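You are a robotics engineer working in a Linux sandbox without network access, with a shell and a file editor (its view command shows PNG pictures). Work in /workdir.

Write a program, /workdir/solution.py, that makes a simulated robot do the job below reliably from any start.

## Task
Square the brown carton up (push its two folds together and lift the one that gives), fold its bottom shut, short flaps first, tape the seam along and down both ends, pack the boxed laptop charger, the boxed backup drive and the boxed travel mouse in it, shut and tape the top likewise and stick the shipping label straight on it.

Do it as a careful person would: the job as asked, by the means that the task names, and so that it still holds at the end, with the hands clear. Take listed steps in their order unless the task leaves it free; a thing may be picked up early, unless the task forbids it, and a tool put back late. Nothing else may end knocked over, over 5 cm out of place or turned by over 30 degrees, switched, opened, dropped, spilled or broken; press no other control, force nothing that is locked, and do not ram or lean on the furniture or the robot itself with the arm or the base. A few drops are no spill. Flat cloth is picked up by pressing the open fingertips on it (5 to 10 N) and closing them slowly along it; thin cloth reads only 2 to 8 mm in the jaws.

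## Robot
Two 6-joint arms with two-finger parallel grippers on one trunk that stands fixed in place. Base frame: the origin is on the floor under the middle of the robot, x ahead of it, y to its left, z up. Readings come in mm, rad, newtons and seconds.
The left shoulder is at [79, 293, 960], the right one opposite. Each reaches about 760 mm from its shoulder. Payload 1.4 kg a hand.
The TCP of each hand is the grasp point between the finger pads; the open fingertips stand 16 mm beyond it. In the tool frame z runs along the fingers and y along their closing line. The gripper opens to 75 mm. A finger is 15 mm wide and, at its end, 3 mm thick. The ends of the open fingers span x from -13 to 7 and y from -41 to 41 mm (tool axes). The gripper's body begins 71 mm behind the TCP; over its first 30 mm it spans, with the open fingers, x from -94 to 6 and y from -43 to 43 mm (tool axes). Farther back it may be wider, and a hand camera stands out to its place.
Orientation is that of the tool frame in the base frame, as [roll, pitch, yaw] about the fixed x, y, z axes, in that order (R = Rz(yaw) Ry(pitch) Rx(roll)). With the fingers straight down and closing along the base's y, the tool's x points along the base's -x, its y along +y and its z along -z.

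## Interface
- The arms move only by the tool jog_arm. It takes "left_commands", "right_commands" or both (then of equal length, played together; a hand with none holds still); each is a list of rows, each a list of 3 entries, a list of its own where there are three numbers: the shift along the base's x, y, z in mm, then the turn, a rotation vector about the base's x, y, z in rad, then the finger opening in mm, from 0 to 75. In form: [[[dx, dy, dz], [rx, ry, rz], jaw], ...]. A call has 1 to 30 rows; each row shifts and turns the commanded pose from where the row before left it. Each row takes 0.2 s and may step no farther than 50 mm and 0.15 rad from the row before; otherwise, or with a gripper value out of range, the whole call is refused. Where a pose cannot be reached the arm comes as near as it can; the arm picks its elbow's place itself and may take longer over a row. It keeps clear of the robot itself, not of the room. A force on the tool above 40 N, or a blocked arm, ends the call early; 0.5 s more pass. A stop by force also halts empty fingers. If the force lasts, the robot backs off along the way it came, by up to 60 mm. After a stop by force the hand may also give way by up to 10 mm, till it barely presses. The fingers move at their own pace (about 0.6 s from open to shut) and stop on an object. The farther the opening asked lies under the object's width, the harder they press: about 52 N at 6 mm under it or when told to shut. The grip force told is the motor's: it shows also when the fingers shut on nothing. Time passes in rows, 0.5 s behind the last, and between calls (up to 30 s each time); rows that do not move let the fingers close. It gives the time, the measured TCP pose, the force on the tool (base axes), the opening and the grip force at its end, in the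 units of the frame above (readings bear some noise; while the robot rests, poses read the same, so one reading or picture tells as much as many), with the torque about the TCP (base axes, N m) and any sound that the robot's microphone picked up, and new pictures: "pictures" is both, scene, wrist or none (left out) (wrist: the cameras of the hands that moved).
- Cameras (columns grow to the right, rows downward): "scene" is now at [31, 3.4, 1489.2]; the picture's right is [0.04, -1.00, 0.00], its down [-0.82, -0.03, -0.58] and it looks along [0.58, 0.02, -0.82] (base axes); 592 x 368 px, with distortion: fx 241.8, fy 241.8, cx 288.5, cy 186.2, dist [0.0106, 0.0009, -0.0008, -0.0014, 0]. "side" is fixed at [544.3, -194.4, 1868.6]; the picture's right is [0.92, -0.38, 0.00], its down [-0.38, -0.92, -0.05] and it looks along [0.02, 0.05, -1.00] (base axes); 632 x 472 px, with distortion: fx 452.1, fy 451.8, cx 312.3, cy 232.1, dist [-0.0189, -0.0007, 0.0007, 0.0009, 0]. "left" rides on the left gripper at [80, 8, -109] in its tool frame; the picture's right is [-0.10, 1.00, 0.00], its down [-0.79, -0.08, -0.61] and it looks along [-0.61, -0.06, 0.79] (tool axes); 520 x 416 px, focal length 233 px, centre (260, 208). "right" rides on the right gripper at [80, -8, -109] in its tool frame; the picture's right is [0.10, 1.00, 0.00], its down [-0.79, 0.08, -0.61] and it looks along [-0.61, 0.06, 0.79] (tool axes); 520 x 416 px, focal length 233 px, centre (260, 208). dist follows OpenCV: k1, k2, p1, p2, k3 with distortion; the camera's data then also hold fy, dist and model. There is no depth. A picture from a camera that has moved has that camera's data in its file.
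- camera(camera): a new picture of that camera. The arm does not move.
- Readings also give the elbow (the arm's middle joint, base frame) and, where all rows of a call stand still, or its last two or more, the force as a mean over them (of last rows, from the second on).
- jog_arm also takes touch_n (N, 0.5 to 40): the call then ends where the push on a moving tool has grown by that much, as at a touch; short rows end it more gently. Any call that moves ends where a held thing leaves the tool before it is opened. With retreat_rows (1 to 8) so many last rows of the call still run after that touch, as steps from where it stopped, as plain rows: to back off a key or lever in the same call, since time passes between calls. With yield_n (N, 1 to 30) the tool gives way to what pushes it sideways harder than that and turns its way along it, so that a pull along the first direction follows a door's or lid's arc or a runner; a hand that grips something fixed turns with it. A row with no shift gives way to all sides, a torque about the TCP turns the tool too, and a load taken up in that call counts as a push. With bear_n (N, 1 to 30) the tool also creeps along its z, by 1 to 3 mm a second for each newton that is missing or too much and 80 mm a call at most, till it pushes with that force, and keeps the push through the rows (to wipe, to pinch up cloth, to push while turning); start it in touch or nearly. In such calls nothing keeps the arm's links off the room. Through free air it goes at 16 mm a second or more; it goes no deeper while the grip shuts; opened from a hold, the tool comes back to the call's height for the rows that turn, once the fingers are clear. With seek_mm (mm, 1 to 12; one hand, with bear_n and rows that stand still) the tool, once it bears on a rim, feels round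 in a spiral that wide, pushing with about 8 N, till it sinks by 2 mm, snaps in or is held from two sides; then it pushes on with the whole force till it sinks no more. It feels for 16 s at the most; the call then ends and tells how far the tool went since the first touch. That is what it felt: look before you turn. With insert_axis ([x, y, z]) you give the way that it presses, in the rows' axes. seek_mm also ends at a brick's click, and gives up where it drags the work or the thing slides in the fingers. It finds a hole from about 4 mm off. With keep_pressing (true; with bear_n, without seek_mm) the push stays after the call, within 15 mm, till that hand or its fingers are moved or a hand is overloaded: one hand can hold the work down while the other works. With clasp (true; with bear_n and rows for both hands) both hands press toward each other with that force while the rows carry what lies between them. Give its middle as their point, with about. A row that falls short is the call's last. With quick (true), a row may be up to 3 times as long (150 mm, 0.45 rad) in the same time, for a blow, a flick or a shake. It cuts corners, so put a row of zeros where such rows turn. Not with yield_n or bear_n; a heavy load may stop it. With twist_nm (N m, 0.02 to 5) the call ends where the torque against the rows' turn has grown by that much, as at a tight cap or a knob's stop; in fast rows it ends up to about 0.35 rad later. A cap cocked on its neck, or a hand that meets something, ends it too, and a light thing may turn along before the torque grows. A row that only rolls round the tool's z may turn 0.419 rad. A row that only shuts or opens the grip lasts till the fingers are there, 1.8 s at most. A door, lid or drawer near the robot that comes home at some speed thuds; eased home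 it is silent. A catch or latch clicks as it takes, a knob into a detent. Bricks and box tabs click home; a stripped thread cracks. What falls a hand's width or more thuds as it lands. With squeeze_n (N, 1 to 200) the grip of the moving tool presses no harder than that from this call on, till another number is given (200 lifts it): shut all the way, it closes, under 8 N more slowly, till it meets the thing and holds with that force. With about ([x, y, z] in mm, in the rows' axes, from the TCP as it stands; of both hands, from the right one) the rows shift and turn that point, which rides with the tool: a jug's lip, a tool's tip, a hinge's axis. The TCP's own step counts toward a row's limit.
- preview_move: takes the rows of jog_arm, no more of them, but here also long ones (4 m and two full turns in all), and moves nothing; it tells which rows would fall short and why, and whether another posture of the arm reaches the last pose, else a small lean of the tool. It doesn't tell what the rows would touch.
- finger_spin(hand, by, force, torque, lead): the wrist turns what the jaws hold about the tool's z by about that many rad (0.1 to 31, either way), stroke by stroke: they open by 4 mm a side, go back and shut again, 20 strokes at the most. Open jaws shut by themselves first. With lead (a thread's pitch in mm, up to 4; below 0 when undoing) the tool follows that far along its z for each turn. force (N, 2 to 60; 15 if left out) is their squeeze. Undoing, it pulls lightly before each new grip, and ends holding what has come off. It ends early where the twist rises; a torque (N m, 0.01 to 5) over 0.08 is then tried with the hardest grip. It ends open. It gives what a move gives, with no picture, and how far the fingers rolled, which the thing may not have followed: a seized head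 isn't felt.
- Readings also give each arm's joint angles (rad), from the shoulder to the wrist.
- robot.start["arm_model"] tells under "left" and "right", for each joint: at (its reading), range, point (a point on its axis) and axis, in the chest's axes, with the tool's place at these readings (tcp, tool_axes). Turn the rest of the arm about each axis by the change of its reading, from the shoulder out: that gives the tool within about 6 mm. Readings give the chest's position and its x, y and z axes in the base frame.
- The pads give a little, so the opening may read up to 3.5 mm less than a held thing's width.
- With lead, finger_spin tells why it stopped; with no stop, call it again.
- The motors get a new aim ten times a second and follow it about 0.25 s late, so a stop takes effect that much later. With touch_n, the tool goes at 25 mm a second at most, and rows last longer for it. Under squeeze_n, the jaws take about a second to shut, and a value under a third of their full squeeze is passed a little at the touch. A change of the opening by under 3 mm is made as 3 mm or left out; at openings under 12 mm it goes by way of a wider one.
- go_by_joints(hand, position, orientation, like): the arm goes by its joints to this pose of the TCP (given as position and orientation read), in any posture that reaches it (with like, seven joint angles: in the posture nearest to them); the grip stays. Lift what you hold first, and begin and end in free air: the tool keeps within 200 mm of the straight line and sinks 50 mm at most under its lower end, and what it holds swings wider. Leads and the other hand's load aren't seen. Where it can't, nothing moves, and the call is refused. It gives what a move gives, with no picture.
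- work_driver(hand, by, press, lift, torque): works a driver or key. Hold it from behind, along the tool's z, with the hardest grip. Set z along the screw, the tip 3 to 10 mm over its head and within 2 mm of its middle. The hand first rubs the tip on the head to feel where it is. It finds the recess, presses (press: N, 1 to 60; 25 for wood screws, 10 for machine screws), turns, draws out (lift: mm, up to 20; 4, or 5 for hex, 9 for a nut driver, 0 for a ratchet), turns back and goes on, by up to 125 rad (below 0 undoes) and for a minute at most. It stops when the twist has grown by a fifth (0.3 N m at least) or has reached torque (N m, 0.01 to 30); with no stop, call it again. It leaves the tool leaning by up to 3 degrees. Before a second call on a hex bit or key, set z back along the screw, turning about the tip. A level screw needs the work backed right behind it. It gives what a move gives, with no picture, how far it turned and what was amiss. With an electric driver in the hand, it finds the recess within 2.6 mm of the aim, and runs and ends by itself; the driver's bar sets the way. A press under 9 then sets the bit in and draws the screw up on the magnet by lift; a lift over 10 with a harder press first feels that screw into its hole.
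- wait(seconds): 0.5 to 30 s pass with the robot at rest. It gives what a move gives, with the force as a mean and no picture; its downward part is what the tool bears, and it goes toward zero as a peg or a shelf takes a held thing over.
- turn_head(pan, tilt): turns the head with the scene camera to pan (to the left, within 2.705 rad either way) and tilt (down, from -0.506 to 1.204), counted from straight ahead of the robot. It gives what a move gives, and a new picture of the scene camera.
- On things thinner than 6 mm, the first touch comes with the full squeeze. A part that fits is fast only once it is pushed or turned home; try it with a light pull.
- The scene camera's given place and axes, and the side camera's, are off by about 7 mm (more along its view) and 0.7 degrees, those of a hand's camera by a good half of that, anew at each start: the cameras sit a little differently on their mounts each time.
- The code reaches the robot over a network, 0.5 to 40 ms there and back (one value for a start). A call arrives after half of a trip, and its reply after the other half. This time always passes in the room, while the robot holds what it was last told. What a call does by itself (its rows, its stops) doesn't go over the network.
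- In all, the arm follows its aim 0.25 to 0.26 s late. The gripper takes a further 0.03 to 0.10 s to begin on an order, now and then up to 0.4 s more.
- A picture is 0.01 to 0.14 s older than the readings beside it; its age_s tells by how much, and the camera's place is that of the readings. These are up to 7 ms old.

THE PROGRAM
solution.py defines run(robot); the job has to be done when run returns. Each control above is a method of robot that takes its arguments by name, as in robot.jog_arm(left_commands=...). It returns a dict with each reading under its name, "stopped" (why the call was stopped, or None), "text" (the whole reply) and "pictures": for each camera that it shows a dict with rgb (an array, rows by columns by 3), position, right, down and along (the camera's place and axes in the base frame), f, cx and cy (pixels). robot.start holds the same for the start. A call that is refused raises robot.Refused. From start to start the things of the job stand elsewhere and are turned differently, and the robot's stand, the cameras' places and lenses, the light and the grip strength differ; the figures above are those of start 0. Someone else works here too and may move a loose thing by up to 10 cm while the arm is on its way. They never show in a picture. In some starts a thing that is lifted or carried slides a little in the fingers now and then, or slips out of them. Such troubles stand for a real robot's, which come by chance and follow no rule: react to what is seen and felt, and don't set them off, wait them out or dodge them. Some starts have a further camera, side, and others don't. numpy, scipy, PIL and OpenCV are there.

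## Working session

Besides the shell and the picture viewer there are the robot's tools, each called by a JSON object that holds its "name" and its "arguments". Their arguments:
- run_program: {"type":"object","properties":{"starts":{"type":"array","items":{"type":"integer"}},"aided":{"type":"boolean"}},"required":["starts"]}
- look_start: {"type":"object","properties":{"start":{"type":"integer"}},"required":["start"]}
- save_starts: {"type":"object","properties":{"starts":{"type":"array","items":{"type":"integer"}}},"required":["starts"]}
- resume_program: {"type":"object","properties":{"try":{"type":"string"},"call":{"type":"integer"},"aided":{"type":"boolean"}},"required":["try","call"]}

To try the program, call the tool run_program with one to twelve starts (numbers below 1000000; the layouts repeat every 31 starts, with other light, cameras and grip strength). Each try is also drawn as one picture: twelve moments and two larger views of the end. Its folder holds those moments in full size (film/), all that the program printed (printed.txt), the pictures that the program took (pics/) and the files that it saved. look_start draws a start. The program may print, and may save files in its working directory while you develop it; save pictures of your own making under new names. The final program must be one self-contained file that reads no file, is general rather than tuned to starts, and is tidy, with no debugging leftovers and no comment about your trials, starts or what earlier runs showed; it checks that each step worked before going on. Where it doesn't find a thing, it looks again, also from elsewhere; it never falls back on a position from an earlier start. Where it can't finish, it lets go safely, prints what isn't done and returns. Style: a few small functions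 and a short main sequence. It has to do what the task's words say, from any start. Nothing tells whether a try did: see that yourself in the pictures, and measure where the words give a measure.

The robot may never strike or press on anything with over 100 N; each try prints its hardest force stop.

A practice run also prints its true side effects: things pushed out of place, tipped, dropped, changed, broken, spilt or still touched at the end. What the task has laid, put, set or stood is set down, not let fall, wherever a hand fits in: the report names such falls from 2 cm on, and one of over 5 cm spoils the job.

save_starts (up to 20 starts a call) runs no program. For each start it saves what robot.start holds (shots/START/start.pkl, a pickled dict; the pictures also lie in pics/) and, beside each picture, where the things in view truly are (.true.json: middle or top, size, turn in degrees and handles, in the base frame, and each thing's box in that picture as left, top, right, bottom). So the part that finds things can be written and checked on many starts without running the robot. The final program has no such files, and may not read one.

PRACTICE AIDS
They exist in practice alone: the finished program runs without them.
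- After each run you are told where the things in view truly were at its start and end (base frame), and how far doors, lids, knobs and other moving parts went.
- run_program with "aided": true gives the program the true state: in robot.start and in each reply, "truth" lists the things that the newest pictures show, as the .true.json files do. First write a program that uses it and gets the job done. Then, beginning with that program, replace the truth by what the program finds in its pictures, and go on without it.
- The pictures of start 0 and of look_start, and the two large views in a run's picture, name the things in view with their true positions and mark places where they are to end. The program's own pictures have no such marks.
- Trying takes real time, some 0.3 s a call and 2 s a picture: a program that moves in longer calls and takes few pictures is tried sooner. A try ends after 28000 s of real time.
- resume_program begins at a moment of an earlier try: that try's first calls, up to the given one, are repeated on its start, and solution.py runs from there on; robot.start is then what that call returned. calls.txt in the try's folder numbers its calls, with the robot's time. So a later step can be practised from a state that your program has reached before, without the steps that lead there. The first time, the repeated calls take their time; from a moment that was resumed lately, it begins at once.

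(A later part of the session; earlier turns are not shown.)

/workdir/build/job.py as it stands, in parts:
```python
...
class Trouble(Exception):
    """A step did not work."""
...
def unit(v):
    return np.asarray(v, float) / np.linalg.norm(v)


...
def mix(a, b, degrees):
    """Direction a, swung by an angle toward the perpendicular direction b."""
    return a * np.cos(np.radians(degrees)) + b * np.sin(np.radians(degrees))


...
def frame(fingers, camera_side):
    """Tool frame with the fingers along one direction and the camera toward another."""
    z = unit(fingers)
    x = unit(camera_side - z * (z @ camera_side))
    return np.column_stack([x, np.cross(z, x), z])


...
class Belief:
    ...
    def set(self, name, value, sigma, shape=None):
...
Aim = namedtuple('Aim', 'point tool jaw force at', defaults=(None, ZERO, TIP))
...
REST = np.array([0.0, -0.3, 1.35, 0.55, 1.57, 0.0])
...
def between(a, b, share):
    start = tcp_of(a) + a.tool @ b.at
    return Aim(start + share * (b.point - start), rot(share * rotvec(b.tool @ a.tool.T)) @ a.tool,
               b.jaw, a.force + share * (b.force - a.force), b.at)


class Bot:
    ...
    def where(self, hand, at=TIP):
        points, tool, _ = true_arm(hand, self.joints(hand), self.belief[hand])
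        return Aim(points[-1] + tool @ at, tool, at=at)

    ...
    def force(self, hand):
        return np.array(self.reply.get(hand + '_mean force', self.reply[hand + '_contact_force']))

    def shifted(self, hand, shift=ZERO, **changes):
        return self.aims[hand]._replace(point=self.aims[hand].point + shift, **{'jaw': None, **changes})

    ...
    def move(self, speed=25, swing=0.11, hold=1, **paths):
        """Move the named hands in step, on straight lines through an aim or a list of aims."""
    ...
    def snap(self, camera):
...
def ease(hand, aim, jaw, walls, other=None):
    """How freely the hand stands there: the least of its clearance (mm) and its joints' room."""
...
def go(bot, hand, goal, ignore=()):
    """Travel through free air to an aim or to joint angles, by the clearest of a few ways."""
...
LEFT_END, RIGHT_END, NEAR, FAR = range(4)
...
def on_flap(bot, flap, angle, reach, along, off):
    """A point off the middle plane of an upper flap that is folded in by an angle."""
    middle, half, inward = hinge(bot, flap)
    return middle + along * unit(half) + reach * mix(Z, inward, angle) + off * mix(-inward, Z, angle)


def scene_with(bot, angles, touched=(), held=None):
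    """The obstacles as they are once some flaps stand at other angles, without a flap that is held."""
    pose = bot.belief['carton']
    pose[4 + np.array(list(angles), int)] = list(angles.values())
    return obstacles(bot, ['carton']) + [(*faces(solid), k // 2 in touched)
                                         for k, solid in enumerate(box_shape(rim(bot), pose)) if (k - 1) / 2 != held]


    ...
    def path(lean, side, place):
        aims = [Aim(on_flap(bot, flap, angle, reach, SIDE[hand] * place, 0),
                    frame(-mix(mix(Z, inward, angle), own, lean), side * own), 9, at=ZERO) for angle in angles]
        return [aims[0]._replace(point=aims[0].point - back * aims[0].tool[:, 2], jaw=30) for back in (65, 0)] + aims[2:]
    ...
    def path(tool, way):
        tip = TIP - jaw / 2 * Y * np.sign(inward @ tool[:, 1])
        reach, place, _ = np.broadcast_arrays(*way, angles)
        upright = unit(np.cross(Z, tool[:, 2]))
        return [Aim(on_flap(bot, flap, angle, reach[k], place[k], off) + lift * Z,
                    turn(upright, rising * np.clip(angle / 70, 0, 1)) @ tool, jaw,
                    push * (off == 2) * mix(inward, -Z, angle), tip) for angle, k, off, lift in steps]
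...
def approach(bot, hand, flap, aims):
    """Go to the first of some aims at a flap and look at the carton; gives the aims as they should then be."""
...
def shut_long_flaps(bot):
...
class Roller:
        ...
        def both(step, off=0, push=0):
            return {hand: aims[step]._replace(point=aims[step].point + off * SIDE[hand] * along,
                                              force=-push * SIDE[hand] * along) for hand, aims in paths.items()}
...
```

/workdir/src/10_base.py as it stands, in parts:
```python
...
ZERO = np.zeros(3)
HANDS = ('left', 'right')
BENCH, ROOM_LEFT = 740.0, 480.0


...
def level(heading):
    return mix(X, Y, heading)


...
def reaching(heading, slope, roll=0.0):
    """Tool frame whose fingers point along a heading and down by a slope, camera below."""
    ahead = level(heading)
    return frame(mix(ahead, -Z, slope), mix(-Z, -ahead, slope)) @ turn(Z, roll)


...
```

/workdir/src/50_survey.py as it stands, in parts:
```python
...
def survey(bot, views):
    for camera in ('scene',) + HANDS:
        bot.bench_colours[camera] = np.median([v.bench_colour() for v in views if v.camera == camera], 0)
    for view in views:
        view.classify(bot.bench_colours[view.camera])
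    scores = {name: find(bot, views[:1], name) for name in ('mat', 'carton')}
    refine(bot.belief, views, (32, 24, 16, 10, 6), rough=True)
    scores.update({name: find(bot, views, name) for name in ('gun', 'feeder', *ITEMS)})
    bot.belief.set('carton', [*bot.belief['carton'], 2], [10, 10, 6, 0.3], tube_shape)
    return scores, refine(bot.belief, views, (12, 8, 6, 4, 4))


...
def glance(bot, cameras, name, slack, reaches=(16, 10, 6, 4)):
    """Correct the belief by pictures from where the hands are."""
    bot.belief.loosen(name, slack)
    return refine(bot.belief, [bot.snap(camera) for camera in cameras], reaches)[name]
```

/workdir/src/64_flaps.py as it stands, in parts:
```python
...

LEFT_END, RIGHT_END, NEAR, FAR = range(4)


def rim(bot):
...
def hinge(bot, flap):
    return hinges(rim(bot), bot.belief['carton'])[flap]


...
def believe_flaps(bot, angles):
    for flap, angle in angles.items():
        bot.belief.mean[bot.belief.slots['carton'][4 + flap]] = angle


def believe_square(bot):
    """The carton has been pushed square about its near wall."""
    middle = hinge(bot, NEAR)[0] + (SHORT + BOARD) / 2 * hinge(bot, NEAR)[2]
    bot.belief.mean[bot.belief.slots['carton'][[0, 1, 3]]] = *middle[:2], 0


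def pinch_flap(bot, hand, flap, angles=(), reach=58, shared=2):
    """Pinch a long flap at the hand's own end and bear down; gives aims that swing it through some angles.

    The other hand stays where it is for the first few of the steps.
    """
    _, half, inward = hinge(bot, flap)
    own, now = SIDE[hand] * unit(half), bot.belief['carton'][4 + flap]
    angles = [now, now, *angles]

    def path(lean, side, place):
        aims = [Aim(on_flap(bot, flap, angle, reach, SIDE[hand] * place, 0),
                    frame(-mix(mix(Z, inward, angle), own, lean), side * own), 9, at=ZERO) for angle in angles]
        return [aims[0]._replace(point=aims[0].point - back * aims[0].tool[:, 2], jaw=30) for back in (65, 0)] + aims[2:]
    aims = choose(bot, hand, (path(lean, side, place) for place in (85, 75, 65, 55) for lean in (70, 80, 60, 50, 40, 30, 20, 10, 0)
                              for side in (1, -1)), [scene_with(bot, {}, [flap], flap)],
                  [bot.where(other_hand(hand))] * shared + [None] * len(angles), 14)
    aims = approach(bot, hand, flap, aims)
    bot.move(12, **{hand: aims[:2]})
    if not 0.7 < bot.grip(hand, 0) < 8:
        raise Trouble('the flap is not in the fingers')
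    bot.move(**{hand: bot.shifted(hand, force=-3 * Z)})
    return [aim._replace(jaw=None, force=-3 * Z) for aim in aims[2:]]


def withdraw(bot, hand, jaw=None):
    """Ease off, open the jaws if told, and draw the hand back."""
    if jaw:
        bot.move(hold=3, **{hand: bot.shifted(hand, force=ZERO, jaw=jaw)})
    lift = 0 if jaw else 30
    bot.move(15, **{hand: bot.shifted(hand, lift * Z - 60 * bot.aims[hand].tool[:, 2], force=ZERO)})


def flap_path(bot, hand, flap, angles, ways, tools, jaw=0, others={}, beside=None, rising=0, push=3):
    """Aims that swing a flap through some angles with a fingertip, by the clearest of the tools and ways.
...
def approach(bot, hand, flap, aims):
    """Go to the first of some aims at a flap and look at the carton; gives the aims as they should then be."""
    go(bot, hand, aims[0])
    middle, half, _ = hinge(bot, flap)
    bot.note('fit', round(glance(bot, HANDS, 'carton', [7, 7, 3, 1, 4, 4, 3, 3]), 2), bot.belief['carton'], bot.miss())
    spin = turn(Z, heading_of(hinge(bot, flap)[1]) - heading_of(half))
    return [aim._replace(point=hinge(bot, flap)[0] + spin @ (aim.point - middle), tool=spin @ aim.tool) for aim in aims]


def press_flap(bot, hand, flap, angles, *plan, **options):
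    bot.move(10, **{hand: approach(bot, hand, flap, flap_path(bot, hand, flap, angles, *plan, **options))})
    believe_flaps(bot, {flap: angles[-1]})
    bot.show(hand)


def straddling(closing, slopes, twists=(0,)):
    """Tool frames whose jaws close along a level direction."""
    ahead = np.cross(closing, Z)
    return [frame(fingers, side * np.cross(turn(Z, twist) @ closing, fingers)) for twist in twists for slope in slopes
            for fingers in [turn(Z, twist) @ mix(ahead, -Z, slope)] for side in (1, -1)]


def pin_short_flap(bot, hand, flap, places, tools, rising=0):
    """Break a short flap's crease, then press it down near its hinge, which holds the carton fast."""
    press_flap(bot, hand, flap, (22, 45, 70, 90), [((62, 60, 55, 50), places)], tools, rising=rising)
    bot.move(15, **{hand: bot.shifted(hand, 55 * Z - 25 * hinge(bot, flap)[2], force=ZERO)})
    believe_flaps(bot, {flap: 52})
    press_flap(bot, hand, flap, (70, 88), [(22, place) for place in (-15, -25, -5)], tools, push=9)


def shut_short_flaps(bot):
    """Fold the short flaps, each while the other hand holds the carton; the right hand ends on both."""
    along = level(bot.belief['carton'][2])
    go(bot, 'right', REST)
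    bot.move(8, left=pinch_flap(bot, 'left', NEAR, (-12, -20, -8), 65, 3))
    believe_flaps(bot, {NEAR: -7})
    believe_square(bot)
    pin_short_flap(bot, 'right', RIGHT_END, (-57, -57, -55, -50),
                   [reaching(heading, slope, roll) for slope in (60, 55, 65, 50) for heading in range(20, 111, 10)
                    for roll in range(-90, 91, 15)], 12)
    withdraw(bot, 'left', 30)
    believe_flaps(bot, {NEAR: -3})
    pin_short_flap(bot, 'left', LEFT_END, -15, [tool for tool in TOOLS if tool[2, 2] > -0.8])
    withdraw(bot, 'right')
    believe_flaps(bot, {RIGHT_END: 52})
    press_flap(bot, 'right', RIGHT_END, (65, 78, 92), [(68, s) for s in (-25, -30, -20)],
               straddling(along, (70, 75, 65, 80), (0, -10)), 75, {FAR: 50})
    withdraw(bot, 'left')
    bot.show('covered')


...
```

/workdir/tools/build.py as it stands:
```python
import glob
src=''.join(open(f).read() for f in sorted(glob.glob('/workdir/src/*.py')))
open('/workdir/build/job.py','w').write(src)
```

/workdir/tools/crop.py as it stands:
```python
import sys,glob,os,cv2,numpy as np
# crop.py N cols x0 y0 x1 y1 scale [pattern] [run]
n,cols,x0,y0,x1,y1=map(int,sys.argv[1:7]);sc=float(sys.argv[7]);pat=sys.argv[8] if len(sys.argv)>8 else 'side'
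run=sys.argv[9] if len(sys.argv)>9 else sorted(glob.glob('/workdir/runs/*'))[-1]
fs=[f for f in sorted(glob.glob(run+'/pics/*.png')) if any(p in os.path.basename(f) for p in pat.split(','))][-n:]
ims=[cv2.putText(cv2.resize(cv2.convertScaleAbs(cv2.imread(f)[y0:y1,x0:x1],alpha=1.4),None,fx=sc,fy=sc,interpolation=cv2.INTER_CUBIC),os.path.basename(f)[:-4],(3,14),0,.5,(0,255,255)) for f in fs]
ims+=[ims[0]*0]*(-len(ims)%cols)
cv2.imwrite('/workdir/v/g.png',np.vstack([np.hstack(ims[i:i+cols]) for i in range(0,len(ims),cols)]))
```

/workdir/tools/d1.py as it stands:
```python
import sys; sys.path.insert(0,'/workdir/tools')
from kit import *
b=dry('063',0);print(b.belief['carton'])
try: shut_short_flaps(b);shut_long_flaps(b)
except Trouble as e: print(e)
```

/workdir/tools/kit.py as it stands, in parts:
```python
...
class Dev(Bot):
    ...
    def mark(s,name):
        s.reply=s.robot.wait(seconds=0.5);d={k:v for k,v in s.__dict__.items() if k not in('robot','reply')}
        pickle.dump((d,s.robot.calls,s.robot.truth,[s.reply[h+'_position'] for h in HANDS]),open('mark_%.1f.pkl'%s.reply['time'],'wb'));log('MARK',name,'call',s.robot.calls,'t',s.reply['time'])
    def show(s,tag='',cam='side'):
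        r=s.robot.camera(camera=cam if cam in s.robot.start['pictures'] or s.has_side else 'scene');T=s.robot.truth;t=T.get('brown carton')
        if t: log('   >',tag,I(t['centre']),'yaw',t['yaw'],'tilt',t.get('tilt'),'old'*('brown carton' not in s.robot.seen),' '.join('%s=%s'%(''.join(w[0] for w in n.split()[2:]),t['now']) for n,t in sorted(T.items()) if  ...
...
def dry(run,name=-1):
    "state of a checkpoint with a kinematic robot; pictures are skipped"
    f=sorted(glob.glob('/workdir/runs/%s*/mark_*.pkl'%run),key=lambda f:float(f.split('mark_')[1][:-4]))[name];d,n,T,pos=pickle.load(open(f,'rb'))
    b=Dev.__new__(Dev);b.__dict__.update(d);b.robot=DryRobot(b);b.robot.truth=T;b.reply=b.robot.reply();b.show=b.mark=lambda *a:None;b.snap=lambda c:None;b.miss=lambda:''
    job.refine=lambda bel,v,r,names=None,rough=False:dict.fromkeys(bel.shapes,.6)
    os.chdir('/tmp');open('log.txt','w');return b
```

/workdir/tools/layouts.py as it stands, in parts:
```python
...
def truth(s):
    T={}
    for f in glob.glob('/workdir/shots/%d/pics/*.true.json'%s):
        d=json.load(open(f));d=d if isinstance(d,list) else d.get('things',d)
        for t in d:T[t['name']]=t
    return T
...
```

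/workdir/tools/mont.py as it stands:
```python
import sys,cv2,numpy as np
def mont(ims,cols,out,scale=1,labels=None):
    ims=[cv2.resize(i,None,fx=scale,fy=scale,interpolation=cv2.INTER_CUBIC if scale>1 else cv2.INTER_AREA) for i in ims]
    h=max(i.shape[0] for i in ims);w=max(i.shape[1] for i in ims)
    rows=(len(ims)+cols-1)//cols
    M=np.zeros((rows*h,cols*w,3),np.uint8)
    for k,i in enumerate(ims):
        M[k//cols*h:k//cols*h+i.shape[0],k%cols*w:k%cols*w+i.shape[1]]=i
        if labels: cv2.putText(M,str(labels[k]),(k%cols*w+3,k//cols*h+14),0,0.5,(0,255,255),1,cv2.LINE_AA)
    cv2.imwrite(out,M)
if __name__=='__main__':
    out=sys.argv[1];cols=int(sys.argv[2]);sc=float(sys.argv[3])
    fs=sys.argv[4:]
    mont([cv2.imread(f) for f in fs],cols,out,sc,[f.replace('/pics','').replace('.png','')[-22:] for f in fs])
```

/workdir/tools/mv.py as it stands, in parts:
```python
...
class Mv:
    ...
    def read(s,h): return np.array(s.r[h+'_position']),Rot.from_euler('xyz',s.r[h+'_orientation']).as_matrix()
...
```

```bash
cd /workdir && tools/lg 190 150 | grep -v '^go:\|^withd\|ease'
```

```text
 # fit 0.37 [449.4 -174.9 130.3 -16.9 -0.8 -0.2 -0.2 -4.3] ERR along -2.3 across 0.6 yaw 0.3
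pinch_fla:1073 262 l [341 -162 973] e [-2 1 1] [1 0 0] F [-1 2 -1] g30 
pinch_fla:1074 264 l [341 -163 973] e [-2 1 1] [0 0 0] F [-1 1 1] g2 
pinch_fla:1076 265 l [341 -162 972] e [-2 2 0] [0 0 0] F [-2 2 4] g2 
shut_shor:1148 267 l [338 -167 973] e [1 2 1] [1 0 0] F [0 -1 8] g2 
 # fit 0.31 [441.6 -165.1 128.6 -2.9 5.7 -7.2 -7.8 -7.2] ERR along 13.4 across 0.6 yaw -0.5
press_fla:1124 276 r [426 -237 906] e [-12 0 1] [0 2 0] F [-1 0 5] g0 
 > right [378 -206 861] yaw -51 tilt 89 bbf=-6.1 fbf=-7.2 ftf=-2.4 lw=87.4 rbf=87.3 
pin_short:1139 278 r [450 -258 957] e [-3 -1 -3] [0 0 0] F [-2 0 -1] g0 
 # fit 0.42 [442.1 -166. 128.6 -4.7 0.3 67.3 -7.4 -6.9] ERR along 0 across -1.7 yaw -0.5
press_fla:1124 287 r [483 -243 909] e [-1 -3 3] [0 -1 0] F [-1 -1 17] g0 
 > right [379 -206 861] yaw -51 tilt 90 bbf=-6.1 fbf=-8.1 lw=94 rbf=75.2 
 # fit 0.45 [439. -163.5 131.2 -3.8 -1.4 88.2 -1.2 -8. ] ERR along -10.7 across -1.4 yaw 0.2
press_fla:1124 300 l [381 -125 903] e [-6 7 -2] [1 1 0] F [-2 1 5] g0 
 > left [376 -209 861] yaw -48 tilt 90 bbf=-6.1 lbf=97.8 lw=91.5 rbf=90.8 
pin_short:1139 301 l [373 -115 959] e [1 -3 -1] [0 0 0] F [2 -2 0] g0 
 # fit 0.57 [436.2 -161.3 132.1 -2.3 51.2 89.6 -1.2 -9.3] ERR along -7.5 across -0.4 yaw 0.1
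press_fla:1124 306 l [364 -114 906] e [5 1 0] [0 -2 0] F [0 -2 8] g0 
 > left [375 -209 861] yaw -48 tilt 90 bbf=-6.1 lbf=99 lw=91.5 rbf=91.1 
FAILED Trouble('the right hand finds no room') [('run', 5), ('shut_short_flaps', 1159), ('press_flap', 1124)]
 > [370 -206 861] yaw -49 tilt 90 bbf=-6.1 lbf=102.3 lw=90.4 rbf=53.3 
```

```bash
cd /workdir && python3 - <<'EOF'
s=open('src/64_flaps.py').read()
s=s.replace("glance(bot, HANDS, 'carton', [7, 7, 3, 1, 4, 4, 3, 3])","glance(bot, CAMERAS, 'carton', [7, 7, 3, 2, 5, 5, 3, 3], (26, 18, 12, 7, 4))")
a=s.index('def pin_short_flap');e=s.index("    withdraw(bot, 'right')\n    believe_flaps(bot, {RIGHT_END: 52})")
s=s[:a]+'''def pin_short_flap(bot, hand, flap, tools):
    """Let a short flap that has been folded rise, then press it down near its hinge, which holds the carton fast."""
    bot.move(15, **{hand: bot.shifted(hand, 55 * Z - 25 * hinge(bot, flap)[2], force=ZERO)})
    believe_flaps(bot, {flap: 52})
    press_flap(bot, hand, flap, (70, 88), [(24, place) for place in (-15, -25, -5)], tools, push=8)


def shut_short_flaps(bot):
    """Fold the short flaps, each while the other hand holds the carton; the right hand ends on both."""
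    heading = bot.belief['carton'][2]
    along, swing = level(heading), (22, 45, 70, 90)
    rights = [reaching(heading - off, slope, roll) for slope in (60, 55, 65, 50) for off in range(20, 111, 10)
              for roll in range(-90, 91, 15)]
    lefts = [reaching(heading - off, slope, roll) for slope in (45, 50, 55) for off in (180, 170, 190) for roll in (-90, 90, 0)]
    go(bot, 'right', REST)
    bot.move(8, left=pinch_flap(bot, 'left', NEAR, (-12, -20, -8), 65, 3))
    believe_flaps(bot, {NEAR: -7})
    believe_square(bot)
    aims = flap_path(bot, 'right', RIGHT_END, swing, [((62, 60, 55, 50), (-57, -57, -55, -50))], rights, rising=12)
    go(bot, 'right', aims[0])
    bot.move(10, right=aims[1:])
    bot.show('right')
    pin_short_flap(bot, 'right', RIGHT_END, rights)
    withdraw(bot, 'left', 30)
    believe_flaps(bot, {NEAR: -2})
    press_flap(bot, 'left', LEFT_END, swing, [((62, 60, 55, 50), -15)], lefts)
    pin_short_flap(bot, 'left', LEFT_END, lefts)
'''+s[e:]
open('src/64_flaps.py','w').write(s)
s=open('src/10_base.py').read()
s=s.replace("HANDS = ('left', 'right')\n","HANDS = ('left', 'right')\nCAMERAS = ('scene', *HANDS)\n");open('src/10_base.py','w').write(s)
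s=open('src/50_survey.py').read()
s=s.replace("('scene',) + HANDS","CAMERAS");open('src/50_survey.py','w').write(s)
EOF
python3 tools/build.py;python3 tools/d1.py; grep ease /tmp/log.txt
```

```text
[ 448.2 -175.9  130.6  -16.8   -0.     0.7   -0.5   -3.9]
   # ease left 14 (-49, 50, 1)
   # ease right 6 (71, 65, 30)
   # ease right 18 (51, 65, 15)
   # ease left 20 (-59, 45, 0)
   # ease left 20 (-49, 45, 0)
   # ease right 9 (41, 70, 0)
   # ease left 3 (-50, 10, -4)
   # ease left 15 (-39, 40, 0)
   # ease right 18 (80, 70, -30)
   # ease left 3 (-49, 10, 2)
   # ease left 15 (-49, 40, 0)
```

{"name": "resume_program", "arguments": {"try": "063_start1", "call": 119, "aided": true}}

```text
start 1: the program ran to its end; ended at 337 s after 55 calls; force stops 0; side effects: none; picture: runs/080_start1/film.png
truly, at the start (base frame, mm): brown carton middle [450.0, -115.0, 742.0], turned -90.0 degrees; boxed laptop charger middle [350.0, 186.0, 757.0], turned 62.0 degrees; brown carton inside top [410.0, -115.0, 818.0], turned -90.0 degrees; boxed backup drive middle [489.0, 132.0, 752.0], turned -122.0 degrees; boxed travel mouse middle [402.0, 323.0, 758.0], turned 32.0 degrees; shipping label middle [614.0, 120.0, 815.0], turned -90.0 degrees; brown carton left bottom flap middle [370.0, -85.0, 748.0], turned to 0.0 degrees (shut 90.0, open 0.0); brown carton front bottom flap middle [366.0, -115.0, 742.0], turned to 0.0 degrees (shut 90.0, open 0.0); brown carton left wall middle [450.0, -85.0, 748.0], turned to 2.0 degrees (shut 90.0, open 0.0); brown carton back bottom flap middle [366.0, -265.0, 751.0], turned to 0.0 degrees (shut 90.0, open 0.0); brown carton back wall middle [450.0, -265.0, 751.0], turned to 178.0 degrees (shut 90.0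, open 0.0); brown carton left top flap middle [530.0, -85.0, 748.0], turned to 0.0 degrees (shut 90.0, open 0.0); brown carton front top flap middle [534.0, -115.0, 742.0], turned to 0.0 degrees (shut 90.0, open 0.0); brown carton back top flap middle [534.0, -265.0, 751.0], turned to 0.0 degrees (shut 90.0, open 0.0); label feeder middle [640.0, 120.0, 777.0], turned -90.0 degrees
truly, at the end (base frame, mm): brown carton middle [418.0, -269.0, 861.0], turned -57.0 degrees; boxed laptop charger middle [350.0, 186.0, 757.0], turned 62.0 degrees; brown carton inside top [482.0, -228.0, 901.0], turned -57.0 degrees; boxed backup drive middle [489.0, 132.0, 752.0], turned -122.0 degrees; boxed travel mouse middle [402.0, 323.0, 758.0], turned 32.0 degrees; shipping label middle [614.0, 120.0, 815.0], turned -90.0 degrees; brown carton front bottom flap middle [417.0, -270.0, 945.0], turned to -1.1 degrees (shut 90.0, open 0.0); brown carton left bottom flap middle [428.0, -144.0, 941.0], turned to 0.7 degrees (shut 90.0, open 0.0); brown carton left wall middle [428.0, -143.0, 861.0], turned to 85.2 degrees (shut 90.0, open 0.0); brown carton right bottom flap middle [528.0, -295.0, 924.0], turned to 56.3 degrees (shut 90.0, open 0.0); brown carton back bottom flap middle [557.0, -194.0, 945.0], turned to -7.5 degrees (shut 90.0, open 0.0); brown carton back wall middle [553.0, -197.0, 861.0], turned to 94.8 degrees (shut 90.0, open 0.0); brown carton front top flap middle [418.0, -269.0, 778.0], turned to 1.4 degrees (shut 90.0, open 0.0); brown carton right wall middle [543.0, -323.0, 861.0], turned to 85.2 degrees (shut 90.0, open 0.0); brown carton left top flap middle [428.0, -143.0, 782.0], turned to -0.0 degrees (shut 90.0, open 0.0); brown carton back top flap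 middle [553.0, -197.0, 778.0], turned to 0.6 degrees (shut 90.0, open 0.0)
truly, parts that move: brown carton left bottom flap turns from 90 (shut) to 0 (open) degrees: 0 at the start, 0 to 2.7 on the way, 0.7 at the end; brown carton front bottom flap turns from 90 (shut) to 0 (open) degrees: 0 at the start, -8.4 to 0 on the way, -1.1 at the end; brown carton left wall turns from 90 (shut) to 0 (open) degrees: 2 at the start, 2 to 91.3 on the way, 85.2 at the end; brown carton back bottom flap turns from 90 (shut) to 0 (open) degrees: 0 at the start, -7.5 to 0 on the way, -7.5 at the end; brown carton back wall turns from 90 (shut) to 0 (open) degrees: 178 at the start, 88.7 to 178 on the way, 94.8 at the end; brown carton left top flap turns from 90 (shut) to 0 (open) degrees: 0 at the start, 0 to 0 on the way, -0 at the end; brown carton front top flap turns from 90 (shut) to 0 (open) degrees: 0 at the start, -3.5 to 1.5 on the way, 1.4 at the end; brown carton back top flap turns from 90 (shut) to 0 (open) degrees: 0 at the start, -0.2 to 0.6 on the way, 0.6 at the end
```

```bash
cd /workdir && tools/lg 190 150 | grep -v '^go:\|^withd\|ease\|^pin_sh' | tail -n +5
```

```text
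shut_shor:1152 267 l [337 -168 973] e [0 1 2] [1 -1 0] F [0 -1 8] g2 
shut_shor:1157 276 r [428 -234 906] e [-8 -2 1] [0 1 0] F [0 0 5] g0 
 > right [378 -205 861] yaw -50 tilt 89 bbf=-4.9 fbf=-7.4 ftf=-2.2 lw=87.4 rbf=87.9 
 # fit 0.3 [442.8 -166.2 129.8 -6.2 -1.2 67.8 -7.8 -5.5] ERR along -2.6 across -1.1 yaw 0.3
press_fla:1125 291 r [490 -234 905] e [-3 -3 -1] [0 0 0] F [0 -1 10] g0 
 > right [377 -206 861] yaw -50 tilt 90 bbf=-5.1 fbf=-8.4 lw=91.3 rbf=92.7 
 # fit 0.56 [436.5 -157. 130.4 0.9 -0.6 86.3 -1.6 -5. ] ERR along -2.2 across -0.5 yaw 0.5
press_fla:1125 305 l [384 -117 901] e [-5 6 -4] [2 1 -1] F [-4 3 7] g0 
 > left [407 -239 861] yaw -49 tilt 90 bbf=-5.1 lw=89.4 rbf=93.7 
 # fit 0.41 [464.3 -189.6 130.6 -0.5 52. 87. -0.9 -4.9] 
press_fla:1125 316 l [398 -120 899] e [-9 10 -6] [3 2 1] F [-4 5 13] g0 
 > left [409 -245 861] yaw -50 tilt 90 bbf=-5.1 lbf=2.7 lw=87.4 rbf=94.7 
 # fit 0.35 [474.5 -203.7 130.1 -4.1 88. 53.2 -1.2 -5.4] ERR along -3.6 across 0.2 yaw 0.4
press_fla:1125 325 r [477 -249 900] e [-6 -4 -3] [-1 1 0] F [1 -1 3] g75 
 > right [411 -248 861] yaw -51 tilt 90 bbf=-7.5 lbf=1.9 lw=87.5 rbf=94.1 
 > covered [411 -248 861] yaw -51 tilt 90 bbf=-7.5 lw=87.4 rbf=94.2 
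MARK shorts call 166 t 327.9
 # fit 0.42 [474.2 -201.9 129. -2.9 111. 92.1 -1.8 -7.2] 
pinch_fla:1074 336 l [487 -86 967] e [0 1 2] [0 -1 0] F [-1 1 0] g30 
pinch_fla:1075 337 l [487 -86 966] e [1 1 2] [0 -1 0] F [-1 1 1] g0 
FAILED Trouble('the flap is not in the fingers') [('run', 5), ('shut_long_flaps', 1174), ('pinch_flap', 1076)]
 > [418 -269 861] yaw -57 tilt 90 bbf=-7.5 lw=85.2 rbf=56.3 
```

```bash
cd /workdir && tools/sol <<'EOF'
old=job.press_flap
def f(bot,hand,flap,angles,*plan,**o):
    if hand=='right': return old(bot,hand,flap,angles,*plan,**o)
    aims=approach(bot,hand,flap,flap_path(bot,hand,flap,angles,*plan,**o))
    bot.move(10,left=aims[:3]);bot.mark('x')
    for s in(.2,.4,.6,.8,1):
        bot.move(12,left=between(aims[2],aims[3],s));bot.show();log('R',I(b.where('right').point),I(b.force('right')),b.robot.truth['brown carton front bottom flap']['now'],b.robot.truth['brown carton left bottom flap']['centre']);bot.snap('left')
    raise Trouble('x')
job.press_flap=f
shut_short_flaps(b)
EOF
```

```text
(no output)
```

{"name": "resume_program", "arguments": {"try": "063_start1", "call": 119, "aided": true}}

```text
start 1: the program ran to its end; ended at 309 s after 45 calls; force stops 0; side effects: carton right is still touched; carton left bottom is still touched; carton right bottom is still touched; picture: runs/081_start1/film.png
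truly, at the start (base frame, mm): brown carton middle [450.0, -115.0, 742.0], turned -90.0 degrees; boxed laptop charger middle [350.0, 186.0, 757.0], turned 62.0 degrees; brown carton inside top [410.0, -115.0, 818.0], turned -90.0 degrees; boxed backup drive middle [489.0, 132.0, 752.0], turned -122.0 degrees; boxed travel mouse middle [402.0, 323.0, 758.0], turned 32.0 degrees; shipping label middle [614.0, 120.0, 815.0], turned -90.0 degrees; brown carton left bottom flap middle [370.0, -85.0, 748.0], turned to 0.0 degrees (shut 90.0, open 0.0); brown carton front bottom flap middle [366.0, -115.0, 742.0], turned to 0.0 degrees (shut 90.0, open 0.0); brown carton left wall middle [450.0, -85.0, 748.0], turned to 2.0 degrees (shut 90.0, open 0.0); brown carton back bottom flap middle [366.0, -265.0, 751.0], turned to 0.0 degrees (shut 90.0, open 0.0); brown carton back wall middle [450.0, -265.0, 751.0], turned to 178.0 degrees (shut 90.0, open 0.0); brown carton left top flap middle [530.0, -85.0, 748.0], turned to 0.0 degrees (shut 90.0, open 0.0); brown carton front top flap middle [534.0, -115.0, 742.0], turned to 0.0 degrees (shut 90.0, open 0.0); brown carton back top flap middle [534.0, -265.0, 751.0], turned to 0.0 degrees (shut 90.0, open 0.0); label feeder middle [640.0, 120.0, 777.0], turned -90.0 degrees
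truly, at the end (base frame, mm): brown carton middle [373.0, -211.0, 863.0], turned -47.0 degrees; boxed laptop charger middle [350.0, 186.0, 757.0], turned 62.0 degrees; brown carton inside top [430.0, -159.0, 903.0], turned -47.0 degrees; boxed backup drive middle [489.0, 132.0, 752.0], turned -122.0 degrees; boxed travel mouse middle [402.0, 323.0, 758.0], turned 32.0 degrees; shipping label middle [614.0, 120.0, 815.0], turned -90.0 degrees; brown carton right bottom flap middle [478.0, -214.0, 931.0], turned to 44.1 degrees (shut 90.0, open 0.0); brown carton left bottom flap middle [359.0, -84.0, 944.0], turned to 15.8 degrees (shut 90.0, open 0.0); brown carton right wall middle [498.0, -231.0, 861.0], turned to 95.5 degrees (shut 90.0, open 0.0); brown carton left wall middle [350.0, -76.0, 865.0], turned to 95.5 degrees (shut 90.0, open 0.0); brown carton front bottom flap middle [374.0, -213.0, 947.0], turned to -2.2 degrees (shut 90.0, open 0.0); brown carton right top flap middle [496.0, -230.0, 781.0], turned to 0.2 degrees (shut 90.0, open 0.0); brown carton back bottom flap middle [478.0, -94.0, 947.0], turned to -4.9 degrees (shut 90.0, open 0.0); brown carton back wall middle [474.0, -96.0, 863.0], turned to 84.5 degrees (shut 90.0, open 0.0); brown carton front top flap middle [372.0, -210.0, 780.0], turned to 0.2 degrees (shut 90.0, open 0.0); brown carton left top flap middle [349.0, -75.0, 786.0], turned to -0.0 degrees (shut 90.0, open 0.0)
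truly, parts that move: brown carton left bottom flap turns from 90 (shut) to 0 (open) degrees: 0 at the start, 0 to 15.8 on the way, 15.8 at the end; brown carton front bottom flap turns from 90 (shut) to 0 (open) degrees: 0 at the start, -8 to 0 on the way, -2.2 at the end; brown carton left wall turns from 90 (shut) to 0 (open) degrees: 2 at the start, 2 to 99.5 on the way, 95.5 at the end; brown carton back bottom flap turns from 90 (shut) to 0 (open) degrees: 0 at the start, -4.9 to 0 on the way, -4.9 at the end; brown carton back wall turns from 90 (shut) to 0 (open) degrees: 178 at the start, 80.5 to 178 on the way, 84.5 at the end; brown carton left top flap turns from 90 (shut) to 0 (open) degrees: 0 at the start, 0 to 0 on the way, -0 at the end; brown carton front top flap turns from 90 (shut) to 0 (open) degrees: 0 at the start, -3.2 to 1.5 on the way, 0.2 at the end; brown carton back top flap turns from 90 (shut) to 0 (open) degrees: 0 at the start, -0.2 to 0 on the way, 0 at the end
```

```bash
cd /workdir && tools/lg 19 150; python3 tools/crop.py 3 3 100 20 420 280 1.3 left
```

```text
f:9 302 l [334 -84 963] e [-1 3 -1] [0 0 0] F [-2 1 0] g0 
MARK x call 148 t 303.5
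f:11 304 l [341 -91 966] e [2 -1 2] [0 0 0] F [-3 3 0] g0 
 > [372 -210 861] yaw -47 tilt 90 bbf=-4.9 fbf=-2.2 lbf=3.7 lw=95.5 rbf=44.1 
R [495 -237 904] [2 -1 8] -2.2 [351, -76, 941]
f:11 305 l [343 -93 964] e [0 0 0] [0 0 0] F [-3 3 0] g0 
 > [372 -210 862] yaw -47 tilt 90 bbf=-4.9 fbf=-2.2 lbf=7.2 lw=95.5 rbf=44.1 
R [495 -237 904] [1 -1 8] -2.2 [352, -78, 941]
f:11 306 l [347 -96 962] e [-1 1 -1] [0 0 0] F [-3 3 -1] g0 
 > [372 -210 862] yaw -47 tilt 90 bbf=-4.9 fbf=-2.2 lbf=10.3 lw=95.5 rbf=44.1 
R [496 -238 904] [3 -2 6] -2.2 [355, -80, 942]
f:11 308 l [349 -100 961] e [-2 1 -1] [0 1 0] F [-4 3 1] g0 
 > [373 -211 863] yaw -47 tilt 90 bbf=-4.9 fbf=-2.2 lbf=13.5 lw=95.5 rbf=44.1 
R [496 -238 904] [1 -1 4] -2.2 [357, -82, 943]
f:11 308 l [352 -101 960] e [-4 3 -1] [0 1 0] F [-4 4 1] g0 
 > [373 -211 863] yaw -47 tilt 90 bbf=-4.9 fbf=-2.2 lbf=15.8 lw=95.5 rbf=44.1 
R [497 -240 903] [2 -2 4] -2.2 [359, -84, 944]
FAILED Trouble('x') [('run', 14), ('shut_short_flaps', 1162), ('f', 12)]
 > [373 -211 863] yaw -47 tilt 90 bbf=-4.9 fbf=-2.2 lbf=15.8 lw=95.5 rbf=44.1 
```

View /workdir/v/g.png

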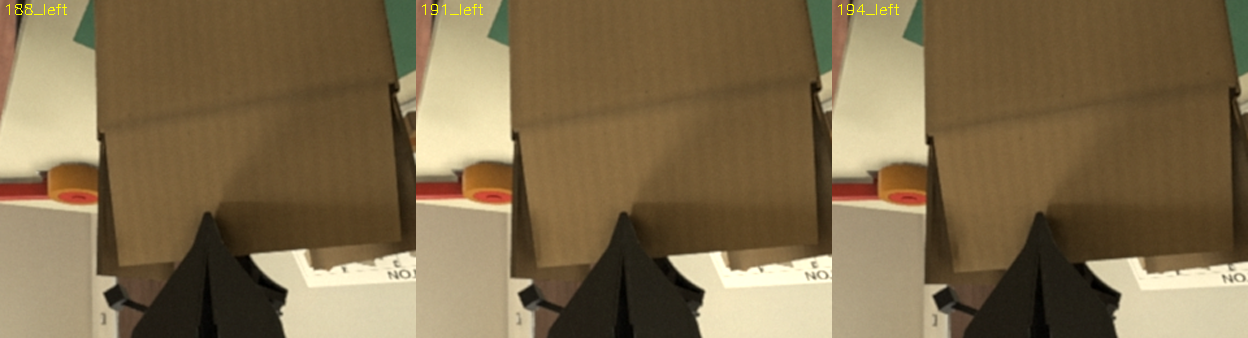

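```bash
cd /workdir && cat > tools/d3.py <<'EOF'
import sys; sys.path.insert(0,'/workdir/tools')
from kit import *
b=dry('063',0)
for rm in(167,94.5):
  b.belief.set('carton',[440,-158,130,-3,0,52,-3,-5],[1]*8,partial(box_shape,rm))
  for flap in(NEAR,FAR):
    _,half,inward=hinge(b,flap);own=-unit(half);sc=scene_with(b,{},[flap],flap)
    print(rm,flap)
    for place in(85,65,40):
      row=[]
      for lean in(-50,-40,-30,-20,-10,0,20,40,60):
        row.append(int(max(min(ease('right',Aim(on_flap(b,flap,-3,58,-place,0)-back*t[:,2],t,30,at=ZERO),30,sc) for back in(0,65)) for side in(1,-1) for t in[frame(-mix(mix(Z,inward,-3),own,lean),side*own)])))
      print(place,row)
EOF
python3 tools/d3.py
```

```text
167 2
85 [15, 26, 26, 26, 10, -5, -40, -87, -110]
65 [14, 14, 14, 14, 11, 0, -33, -87, -110]
40 [-5, 9, 10, 11, 12, 6, -27, -76, -110]
167 3
85 [-3, -2, -31, -35, -44, -64, -104, -141, -170]
65 [-1, -7, -34, -37, -42, -58, -95, -130, -158]
40 [-5, -15, -34, -40, -43, -52, -85, -116, -142]
94.5 2
85 [15, 26, 26, 26, 26, 26, -15, -58, -96]
65 [14, 14, 14, 14, 14, 14, -6, -55, -95]
40 [-5, 9, 10, 11, 12, 13, 1, -43, -94]
94.5 3
85 [15, 14, 3, 0, -27, -33, -71, -114, -152]
65 [13, 14, -1, 0, -28, -34, -62, -102, -139]
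40 [-5, 7, 7, 1, -27, -35, -51, -88, -123]
```

```bash
cd /workdir && python3 - <<'EOF'
s=open('src/64_flaps.py').read()
s=s.replace("for lean in (70, 80, 60, 50, 40, 30, 20, 10, 0)\n                              for side in (1, -1))","for lean in LEANS[hand]\n                              for side in (1, -1))")
s=s.replace("LEFT_END, RIGHT_END, NEAR, FAR = range(4)\n","LEFT_END, RIGHT_END, NEAR, FAR = range(4)\nLEANS = {'left': (70, 80, 60, 50, 40, 30, 20, 10, 0), 'right': (-25, -15, -35, -5)}\n")
a=s.index('def pin_short_flap');e=s.index("    withdraw(bot, 'left')\n    bot.show('covered')")
s=s[:a]+'''def shut_short_flaps(bot):
    """Fold the short flaps, each while the other hand holds the near flap; the right hand ends on both."""
    heading = bot.belief['carton'][2]
    swing, beside_near = (22, 45, 70, 90), [((62, 60, 55, 50), (-57, -57, -55, -50))]
    go(bot, 'right', REST)
    bot.move(8, left=pinch_flap(bot, 'left', NEAR, (-12, -20, -8), 65, 3))
    believe_flaps(bot, {NEAR: -7})
    believe_square(bot)
    aims = flap_path(bot, 'right', RIGHT_END, swing, beside_near,
                     [reaching(heading - off, slope, roll) for slope in (60, 55, 65, 50) for off in range(20, 111, 10)
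                      for roll in range(-90, 91, 15)], rising=12)
    go(bot, 'right', aims[0])
    bot.move(10, right=aims[1:])
    bot.show('right')
    bot.move(15, right=bot.shifted('right', 85 * Z - 30 * level(heading), force=ZERO))
    withdraw(bot, 'left', 30)
    go(bot, 'left', REST)
    believe_flaps(bot, {NEAR: -2, RIGHT_END: 52})
    bot.show('free')
    bot.move(right=pinch_flap(bot, 'right', NEAR, (-7,))[0]._replace(force=-8 * Z))
    believe_flaps(bot, {NEAR: -6})
    press_flap(bot, 'left', LEFT_END, swing, [((62, 60, 55, 45), (-45, -45, -40, -35))],
               [reaching(heading - off, slope, roll) for slope in (40, 45, 50) for off in (190, 200, 180, 210)
                for roll in (-90, 90, -60, 60)], push=4)
    withdraw(bot, 'right', 30)
    believe_flaps(bot, {NEAR: -2})
    press_flap(bot, 'right', RIGHT_END, (65, 78, 92), [(68, s) for s in (-25, -30, -20)],
               straddling(level(heading), (70, 75, 65, 80), (0, -10)), 75, {FAR: 50})
'''+s[e:]
open('src/64_flaps.py','w').write(s)
EOF
python3 tools/build.py;python3 tools/d1.py; grep ease /tmp/log.txt
```

```text
[ 448.2 -175.9  130.6  -16.8   -0.     0.7   -0.5   -3.9]
   # ease left 14 (-49, 50, 1)
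   # ease right 6 (71, 65, 30)
   # ease right 14 (-45, 65, 5)
   # ease left 20 (-49, 40, -90)
   # ease right 9 (41, 70, 0)
   # ease left 3 (-51, 20, -4)
   # ease left 15 (-39, 40, 0)
   # ease right 18 (80, 70, -30)
   # ease left 3 (-48, 30, 2)
   # ease left 15 (-49, 40, 0)
```

```bash
cd /workdir && tools/sol <<'EOF'
shut_short_flaps(b);b.mark('shorts');shut_long_flaps(b);b.mark('shut')
EOF
```

```text
(no output)
```

{"name": "resume_program", "arguments": {"try": "063_start1", "call": 119, "aided": true}}

```text
start 1: the program ran to its end; ended at 399 s after 87 calls; force stops 0; side effects: carton back bottom is still touched; carton front bottom is still touched; picture: runs/082_start1/film.png
truly, at the start (base frame, mm): brown carton middle [450.0, -115.0, 742.0], turned -90.0 degrees; boxed laptop charger middle [350.0, 186.0, 757.0], turned 62.0 degrees; brown carton inside top [410.0, -115.0, 818.0], turned -90.0 degrees; boxed backup drive middle [489.0, 132.0, 752.0], turned -122.0 degrees; boxed travel mouse middle [402.0, 323.0, 758.0], turned 32.0 degrees; shipping label middle [614.0, 120.0, 815.0], turned -90.0 degrees; brown carton left bottom flap middle [370.0, -85.0, 748.0], turned to 0.0 degrees (shut 90.0, open 0.0); brown carton front bottom flap middle [366.0, -115.0, 742.0], turned to 0.0 degrees (shut 90.0, open 0.0); brown carton left wall middle [450.0, -85.0, 748.0], turned to 2.0 degrees (shut 90.0, open 0.0); brown carton back bottom flap middle [366.0, -265.0, 751.0], turned to 0.0 degrees (shut 90.0, open 0.0); brown carton back wall middle [450.0, -265.0, 751.0], turned to 178.0 degrees (shut 90.0, open 0.0); brown carton left top flap middle [530.0, -85.0, 748.0], turned to 0.0 degrees (shut 90.0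, open 0.0); brown carton front top flap middle [534.0, -115.0, 742.0], turned to 0.0 degrees (shut 90.0, open 0.0); brown carton back top flap middle [534.0, -265.0, 751.0], turned to 0.0 degrees (shut 90.0, open 0.0); label feeder middle [640.0, 120.0, 777.0], turned -90.0 degrees
truly, at the end (base frame, mm): brown carton middle [376.0, -211.0, 861.0], turned -52.0 degrees; boxed laptop charger middle [350.0, 186.0, 757.0], turned 62.0 degrees; brown carton inside top [436.0, -164.0, 901.0], turned -52.0 degrees; boxed backup drive middle [489.0, 132.0, 752.0], turned -122.0 degrees; boxed travel mouse middle [402.0, 323.0, 758.0], turned 32.0 degrees; shipping label middle [614.0, 120.0, 815.0], turned -90.0 degrees; brown carton left bottom flap middle [395.0, -112.0, 903.0], turned to 90.0 degrees (shut 90.0, open 0.0); brown carton left wall middle [372.0, -81.0, 861.0], turned to 88.1 degrees (shut 90.0, open 0.0); brown carton front bottom flap middle [406.0, -187.0, 907.0], turned to 90.3 degrees (shut 90.0, open 0.0); brown carton back bottom flap middle [470.0, -144.0, 907.0], turned to 89.7 degrees (shut 90.0, open 0.0); brown carton back wall middle [500.0, -120.0, 861.0], turned to 91.9 degrees (shut 90.0, open 0.0); brown carton left top flap middle [372.0, -81.0, 782.0], turned to -0.0 degrees (shut 90.0, open 0.0); brown carton right bottom flap middle [481.0, -219.0, 903.0], turned to 90.0 degrees (shut 90.0, open 0.0); brown carton front top flap middle [376.0, -211.0, 778.0], turned to -0.3 degrees (shut 90.0, open 0.0); brown carton back top flap middle [499.0, -121.0, 778.0], turned to 1.2 degrees (shut 90.0, open 0.0); brown carton right wall middle [504.0, -250.0, 861.0], turned to 88.1 degrees (shut 90.0, open 0.0)
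truly, parts that move: brown carton left bottom flap turns from 90 (shut) to 0 (open) degrees: 0 at the start, 0 to 90.1 on the way, 90 at the end; brown carton front bottom flap turns from 90 (shut) to 0 (open) degrees: 0 at the start, -7.3 to 90.3 on the way, 90.3 at the end; brown carton left wall turns from 90 (shut) to 0 (open) degrees: 2 at the start, 2 to 88.1 on the way, 88.1 at the end; brown carton back bottom flap turns from 90 (shut) to 0 (open) degrees: 0 at the start, -8.2 to 90.3 on the way, 89.7 at the end; brown carton back wall turns from 90 (shut) to 0 (open) degrees: 178 at the start, 91.9 to 178 on the way, 91.9 at the end; brown carton left top flap turns from 90 (shut) to 0 (open) degrees: 0 at the start, 0 to 0 on the way, -0 at the end; brown carton front top flap turns from 90 (shut) to 0 (open) degrees: 0 at the start, -3.1 to 1.5 on the way, -0.3 at the end; brown carton back top flap turns from 90 (shut) to 0 (open) degrees: 0 at the start, -1.2 to 1.3 on the way, 1.2 at the end
```

```bash
cd /workdir && tools/lg 190 150 | grep -v '^go:\|^withd\|ease\|^pinch_fla:107[57]' | tail -n +5
```

```text
shut_shor:1150 276 r [428 -233 905] e [-8 -2 0] [0 1 0] F [-1 -1 5] g0 
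 > right [378 -206 861] yaw -50 tilt 89 bbf=-4.6 fbf=-6.7 ftf=-1.9 lw=87.4 rbf=88.3 
shut_shor:1152 278 r [467 -253 988] e [12 1 -2] [0 -4 0] F [-2 0 -2] g0 !!1
 > free [376 -207 861] yaw -50 tilt 90 bbf=-4.9 lw=83.2 rbf=43.6 
 # fit 0.7 [440.7 -166.7 130.1 -5.9 -1.1 47.4 -0.4 -5.2] ERR along -2.1 across -0.9 yaw 0.6
pinch_fla:1076 293 r [427 -278 964] e [-3 -2 0] [0 0 0] F [-1 0 1] g2 
pinch_fla:1078 295 r [428 -278 965] e [-3 -2 0] [0 0 0] F [-1 1 4] g2 
shut_shor:1157 296 r [424 -281 965] e [-2 -1 0] [0 0 0] F [0 1 14] g2 
 # fit 0.48 [442.1 -169.6 129.8 -6.1 -3. 55.6 -8. -5.1] ERR along -4.1 across -0 yaw 0.6
press_fla:1126 306 l [373 -149 913] e [3 -4 8] [-2 -1 0] F [0 -2 4] g0 
 > left [377 -210 861] yaw -51 tilt 90 bbf=-7.5 fbf=-7.3 lbf=81.3 lw=86.9 rbf=43.5 
 # fit 0.53 [439.1 -166.4 129.4 -2.5 83.8 54.2 -1.1 -8. ] ERR along -2.6 across -0.7 yaw 0.5
press_fla:1126 317 r [452 -207 914] e [6 3 12] [3 -2 -1] F [4 -6 24] g74 
 > right [377 -208 861] yaw -51 tilt 90 bbf=-7.5 fbf=6 ftf=-2.1 lbf=83.7 lw=87.9 rbf=81.8 
 > covered [377 -208 861] yaw -51 tilt 90 bbf=-7.5 fbf=7.4 ftf=-2.2 lbf=83.7 lw=88 rbf=81.6 
MARK shorts call 161 t 320.2
 # fit 0.48 [439.4 -164.5 128.9 -2. 81.8 92.2 7.3 -7.8] ERR along -2.9 across -0.5 yaw -0.1
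pinch_fla:1076 329 l [453 -45 967] e [-1 2 2] [0 0 0] F [-3 2 1] g2 
pinch_fla:1078 330 l [452 -45 967] e [-2 2 2] [0 0 0] F [0 2 7] g2 
shut_long:1173 332 l [412 -82 950] e [-2 -3 5] [-2 1 0] F [-2 1 4] g2 
shut_long:1176 340 l [401 -90 923] e [-2 -2 4] [-1 1 -1] F [0 0 4] g2 
 # fit 0.52 [438. -167.2 128. -2.1 81.1 84. 1.4 75.6] ERR along -2.2 across 0.2 yaw 0.2
shut_long:1183 351 r [486 -200 921] e [-5 -1 3] [0 1 0] F [-1 0 8] g0 
 > left away [374 -209 861] yaw -52 tilt 90 bbf=80.7 lbf=88.7 lw=87.4 rbf=89.5 
shut_long:1186 355 r [485 -201 909] e [-5 -1 0] [0 1 0] F [1 1 10] g0 
 > far down [374 -209 861] yaw -52 tilt 90 bbf=90.3 lbf=90 lw=87.4 rbf=90 
 # fit 0.49 [438.4 -166.2 128.2 -2. 83.7 83.1 -0.2 90.9] ERR along -2.9 across 0.2 yaw 0.3
pinch_fla:1076 373 l [323 -142 966] e [-2 2 2] [1 0 1] F [-2 2 0] g2 
pinch_fla:1078 374 l [323 -141 966] e [-2 3 1] [1 0 0] F [-2 1 9] g2 
shut_long:1189 379 l [352 -121 952] e [-1 1 1] [0 0 0] F [-1 1 2] g2 
 # fit 0.41 [439.7 -168.1 128.2 -1.4 80.7 82.6 34.7 91.4] ERR along -3.4 across 0.1 yaw 0.4
press_fla:1126 390 l [382 -134 919] e [1 -5 10] [-1 -1 0] F [0 0 5] g45 
 > left [376 -211 861] yaw -52 tilt 90 bbf=90.3 fbf=86.2 lbf=90 lw=88.1 rbf=90 
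shut_long:1194 392 l [385 -130 914] e [3 -1 5] [-1 -2 0] F [0 0 13] g45 
 > shut [376 -211 861] yaw -52 tilt 90 bbf=89.7 fbf=90.3 lbf=90 lw=88.1 rbf=90 
MARK shut call 206 t 399.4
```

```bash
cd /workdir && grep ease runs/082_start1/log.txt | tr '\n' ' '; ls runs/082_start1/pics | tr '\n' ' '; grep -n camera runs/082_start1/calls.txt | awk '{print $2}' | tr '\n' ' ' | cut -c 150-
```

```text
   # ease left 14 (-49, 50, 1)    # ease right 6 (71, 65, 30)    # ease right 14 (-45, 65, 5)    # ease left 20 (-49, 40, -90)    # ease right 8 (41, 65, 0)    # ease left 1 (-52, 10, -8)    # ease left 20 (-41, 50, 0)    # ease right 19 (80, 70, -30)    # ease left 0 (-53, 30, -2)    > released [ 376 -211  861] yaw -52.0 tilt 90  bbf=90.3 fbf=35.0 lbf=90.0 lw=88.1 rbf=90.0     # ease left 18 (-51, 40, 0) 152_scene.json 152_scene.png 153_left.json 153_left.png 154_right.json 154_right.png 162_side.json 162_side.png 167_side.json 167_side.png 169_scene.json 169_scene.png 170_left.json 170_left.png 171_right.json 171_right.png 177_scene.json 177_scene.png 178_left.json 178_left.png 179_right.json 179_right.png 181_side.json 181_side.png 185_scene.json 185_scene.png 186_left.json 186_left.png 187_right.json 187_right.png 189_side.json 189_side.png 191_side.json 191_side.png 194_scene.json 194_scene.png 195_left.json 195_left.png 196_right.json 196_right.png 206_scene.json 206_scene.png 207_left.json 207_left.png 208_right.json 208_right.png 212_side.json 212_side.png 214_side.json 214_side.png 219_scene.json 219_scene.png 220_left.json 220_left.png 221_right.json 221_right.png 228_side.json 228_side.png 230_scene.json 230_scene.png 231_left.json 231_left.png 232_right.json 232_right.png 234_side.json 234_side.png 238_side.json 238_side.png 7.8 236.6 243.8 251.8 251.8 252.2 259.7 259.8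 259.8 276.1 285.3 289.1 289.2 289.2 300.5 300.6 300.6 305.5 312.9 312.9 312.9 317.2 319.2 324.4 324.4 324.4 348.0 348.0 348.1 353.7 354.8 368.6 368.6 368.6 381.8 385.7 385.8 385.8 390.1 398.4 
```

```bash
cd /workdir && P=runs/082_start1/pics; python3 tools/mont.py v/g.png 3 0.85 $P/194_scene.png $P/195_left.png $P/196_right.png
```

```text
(no output)
```

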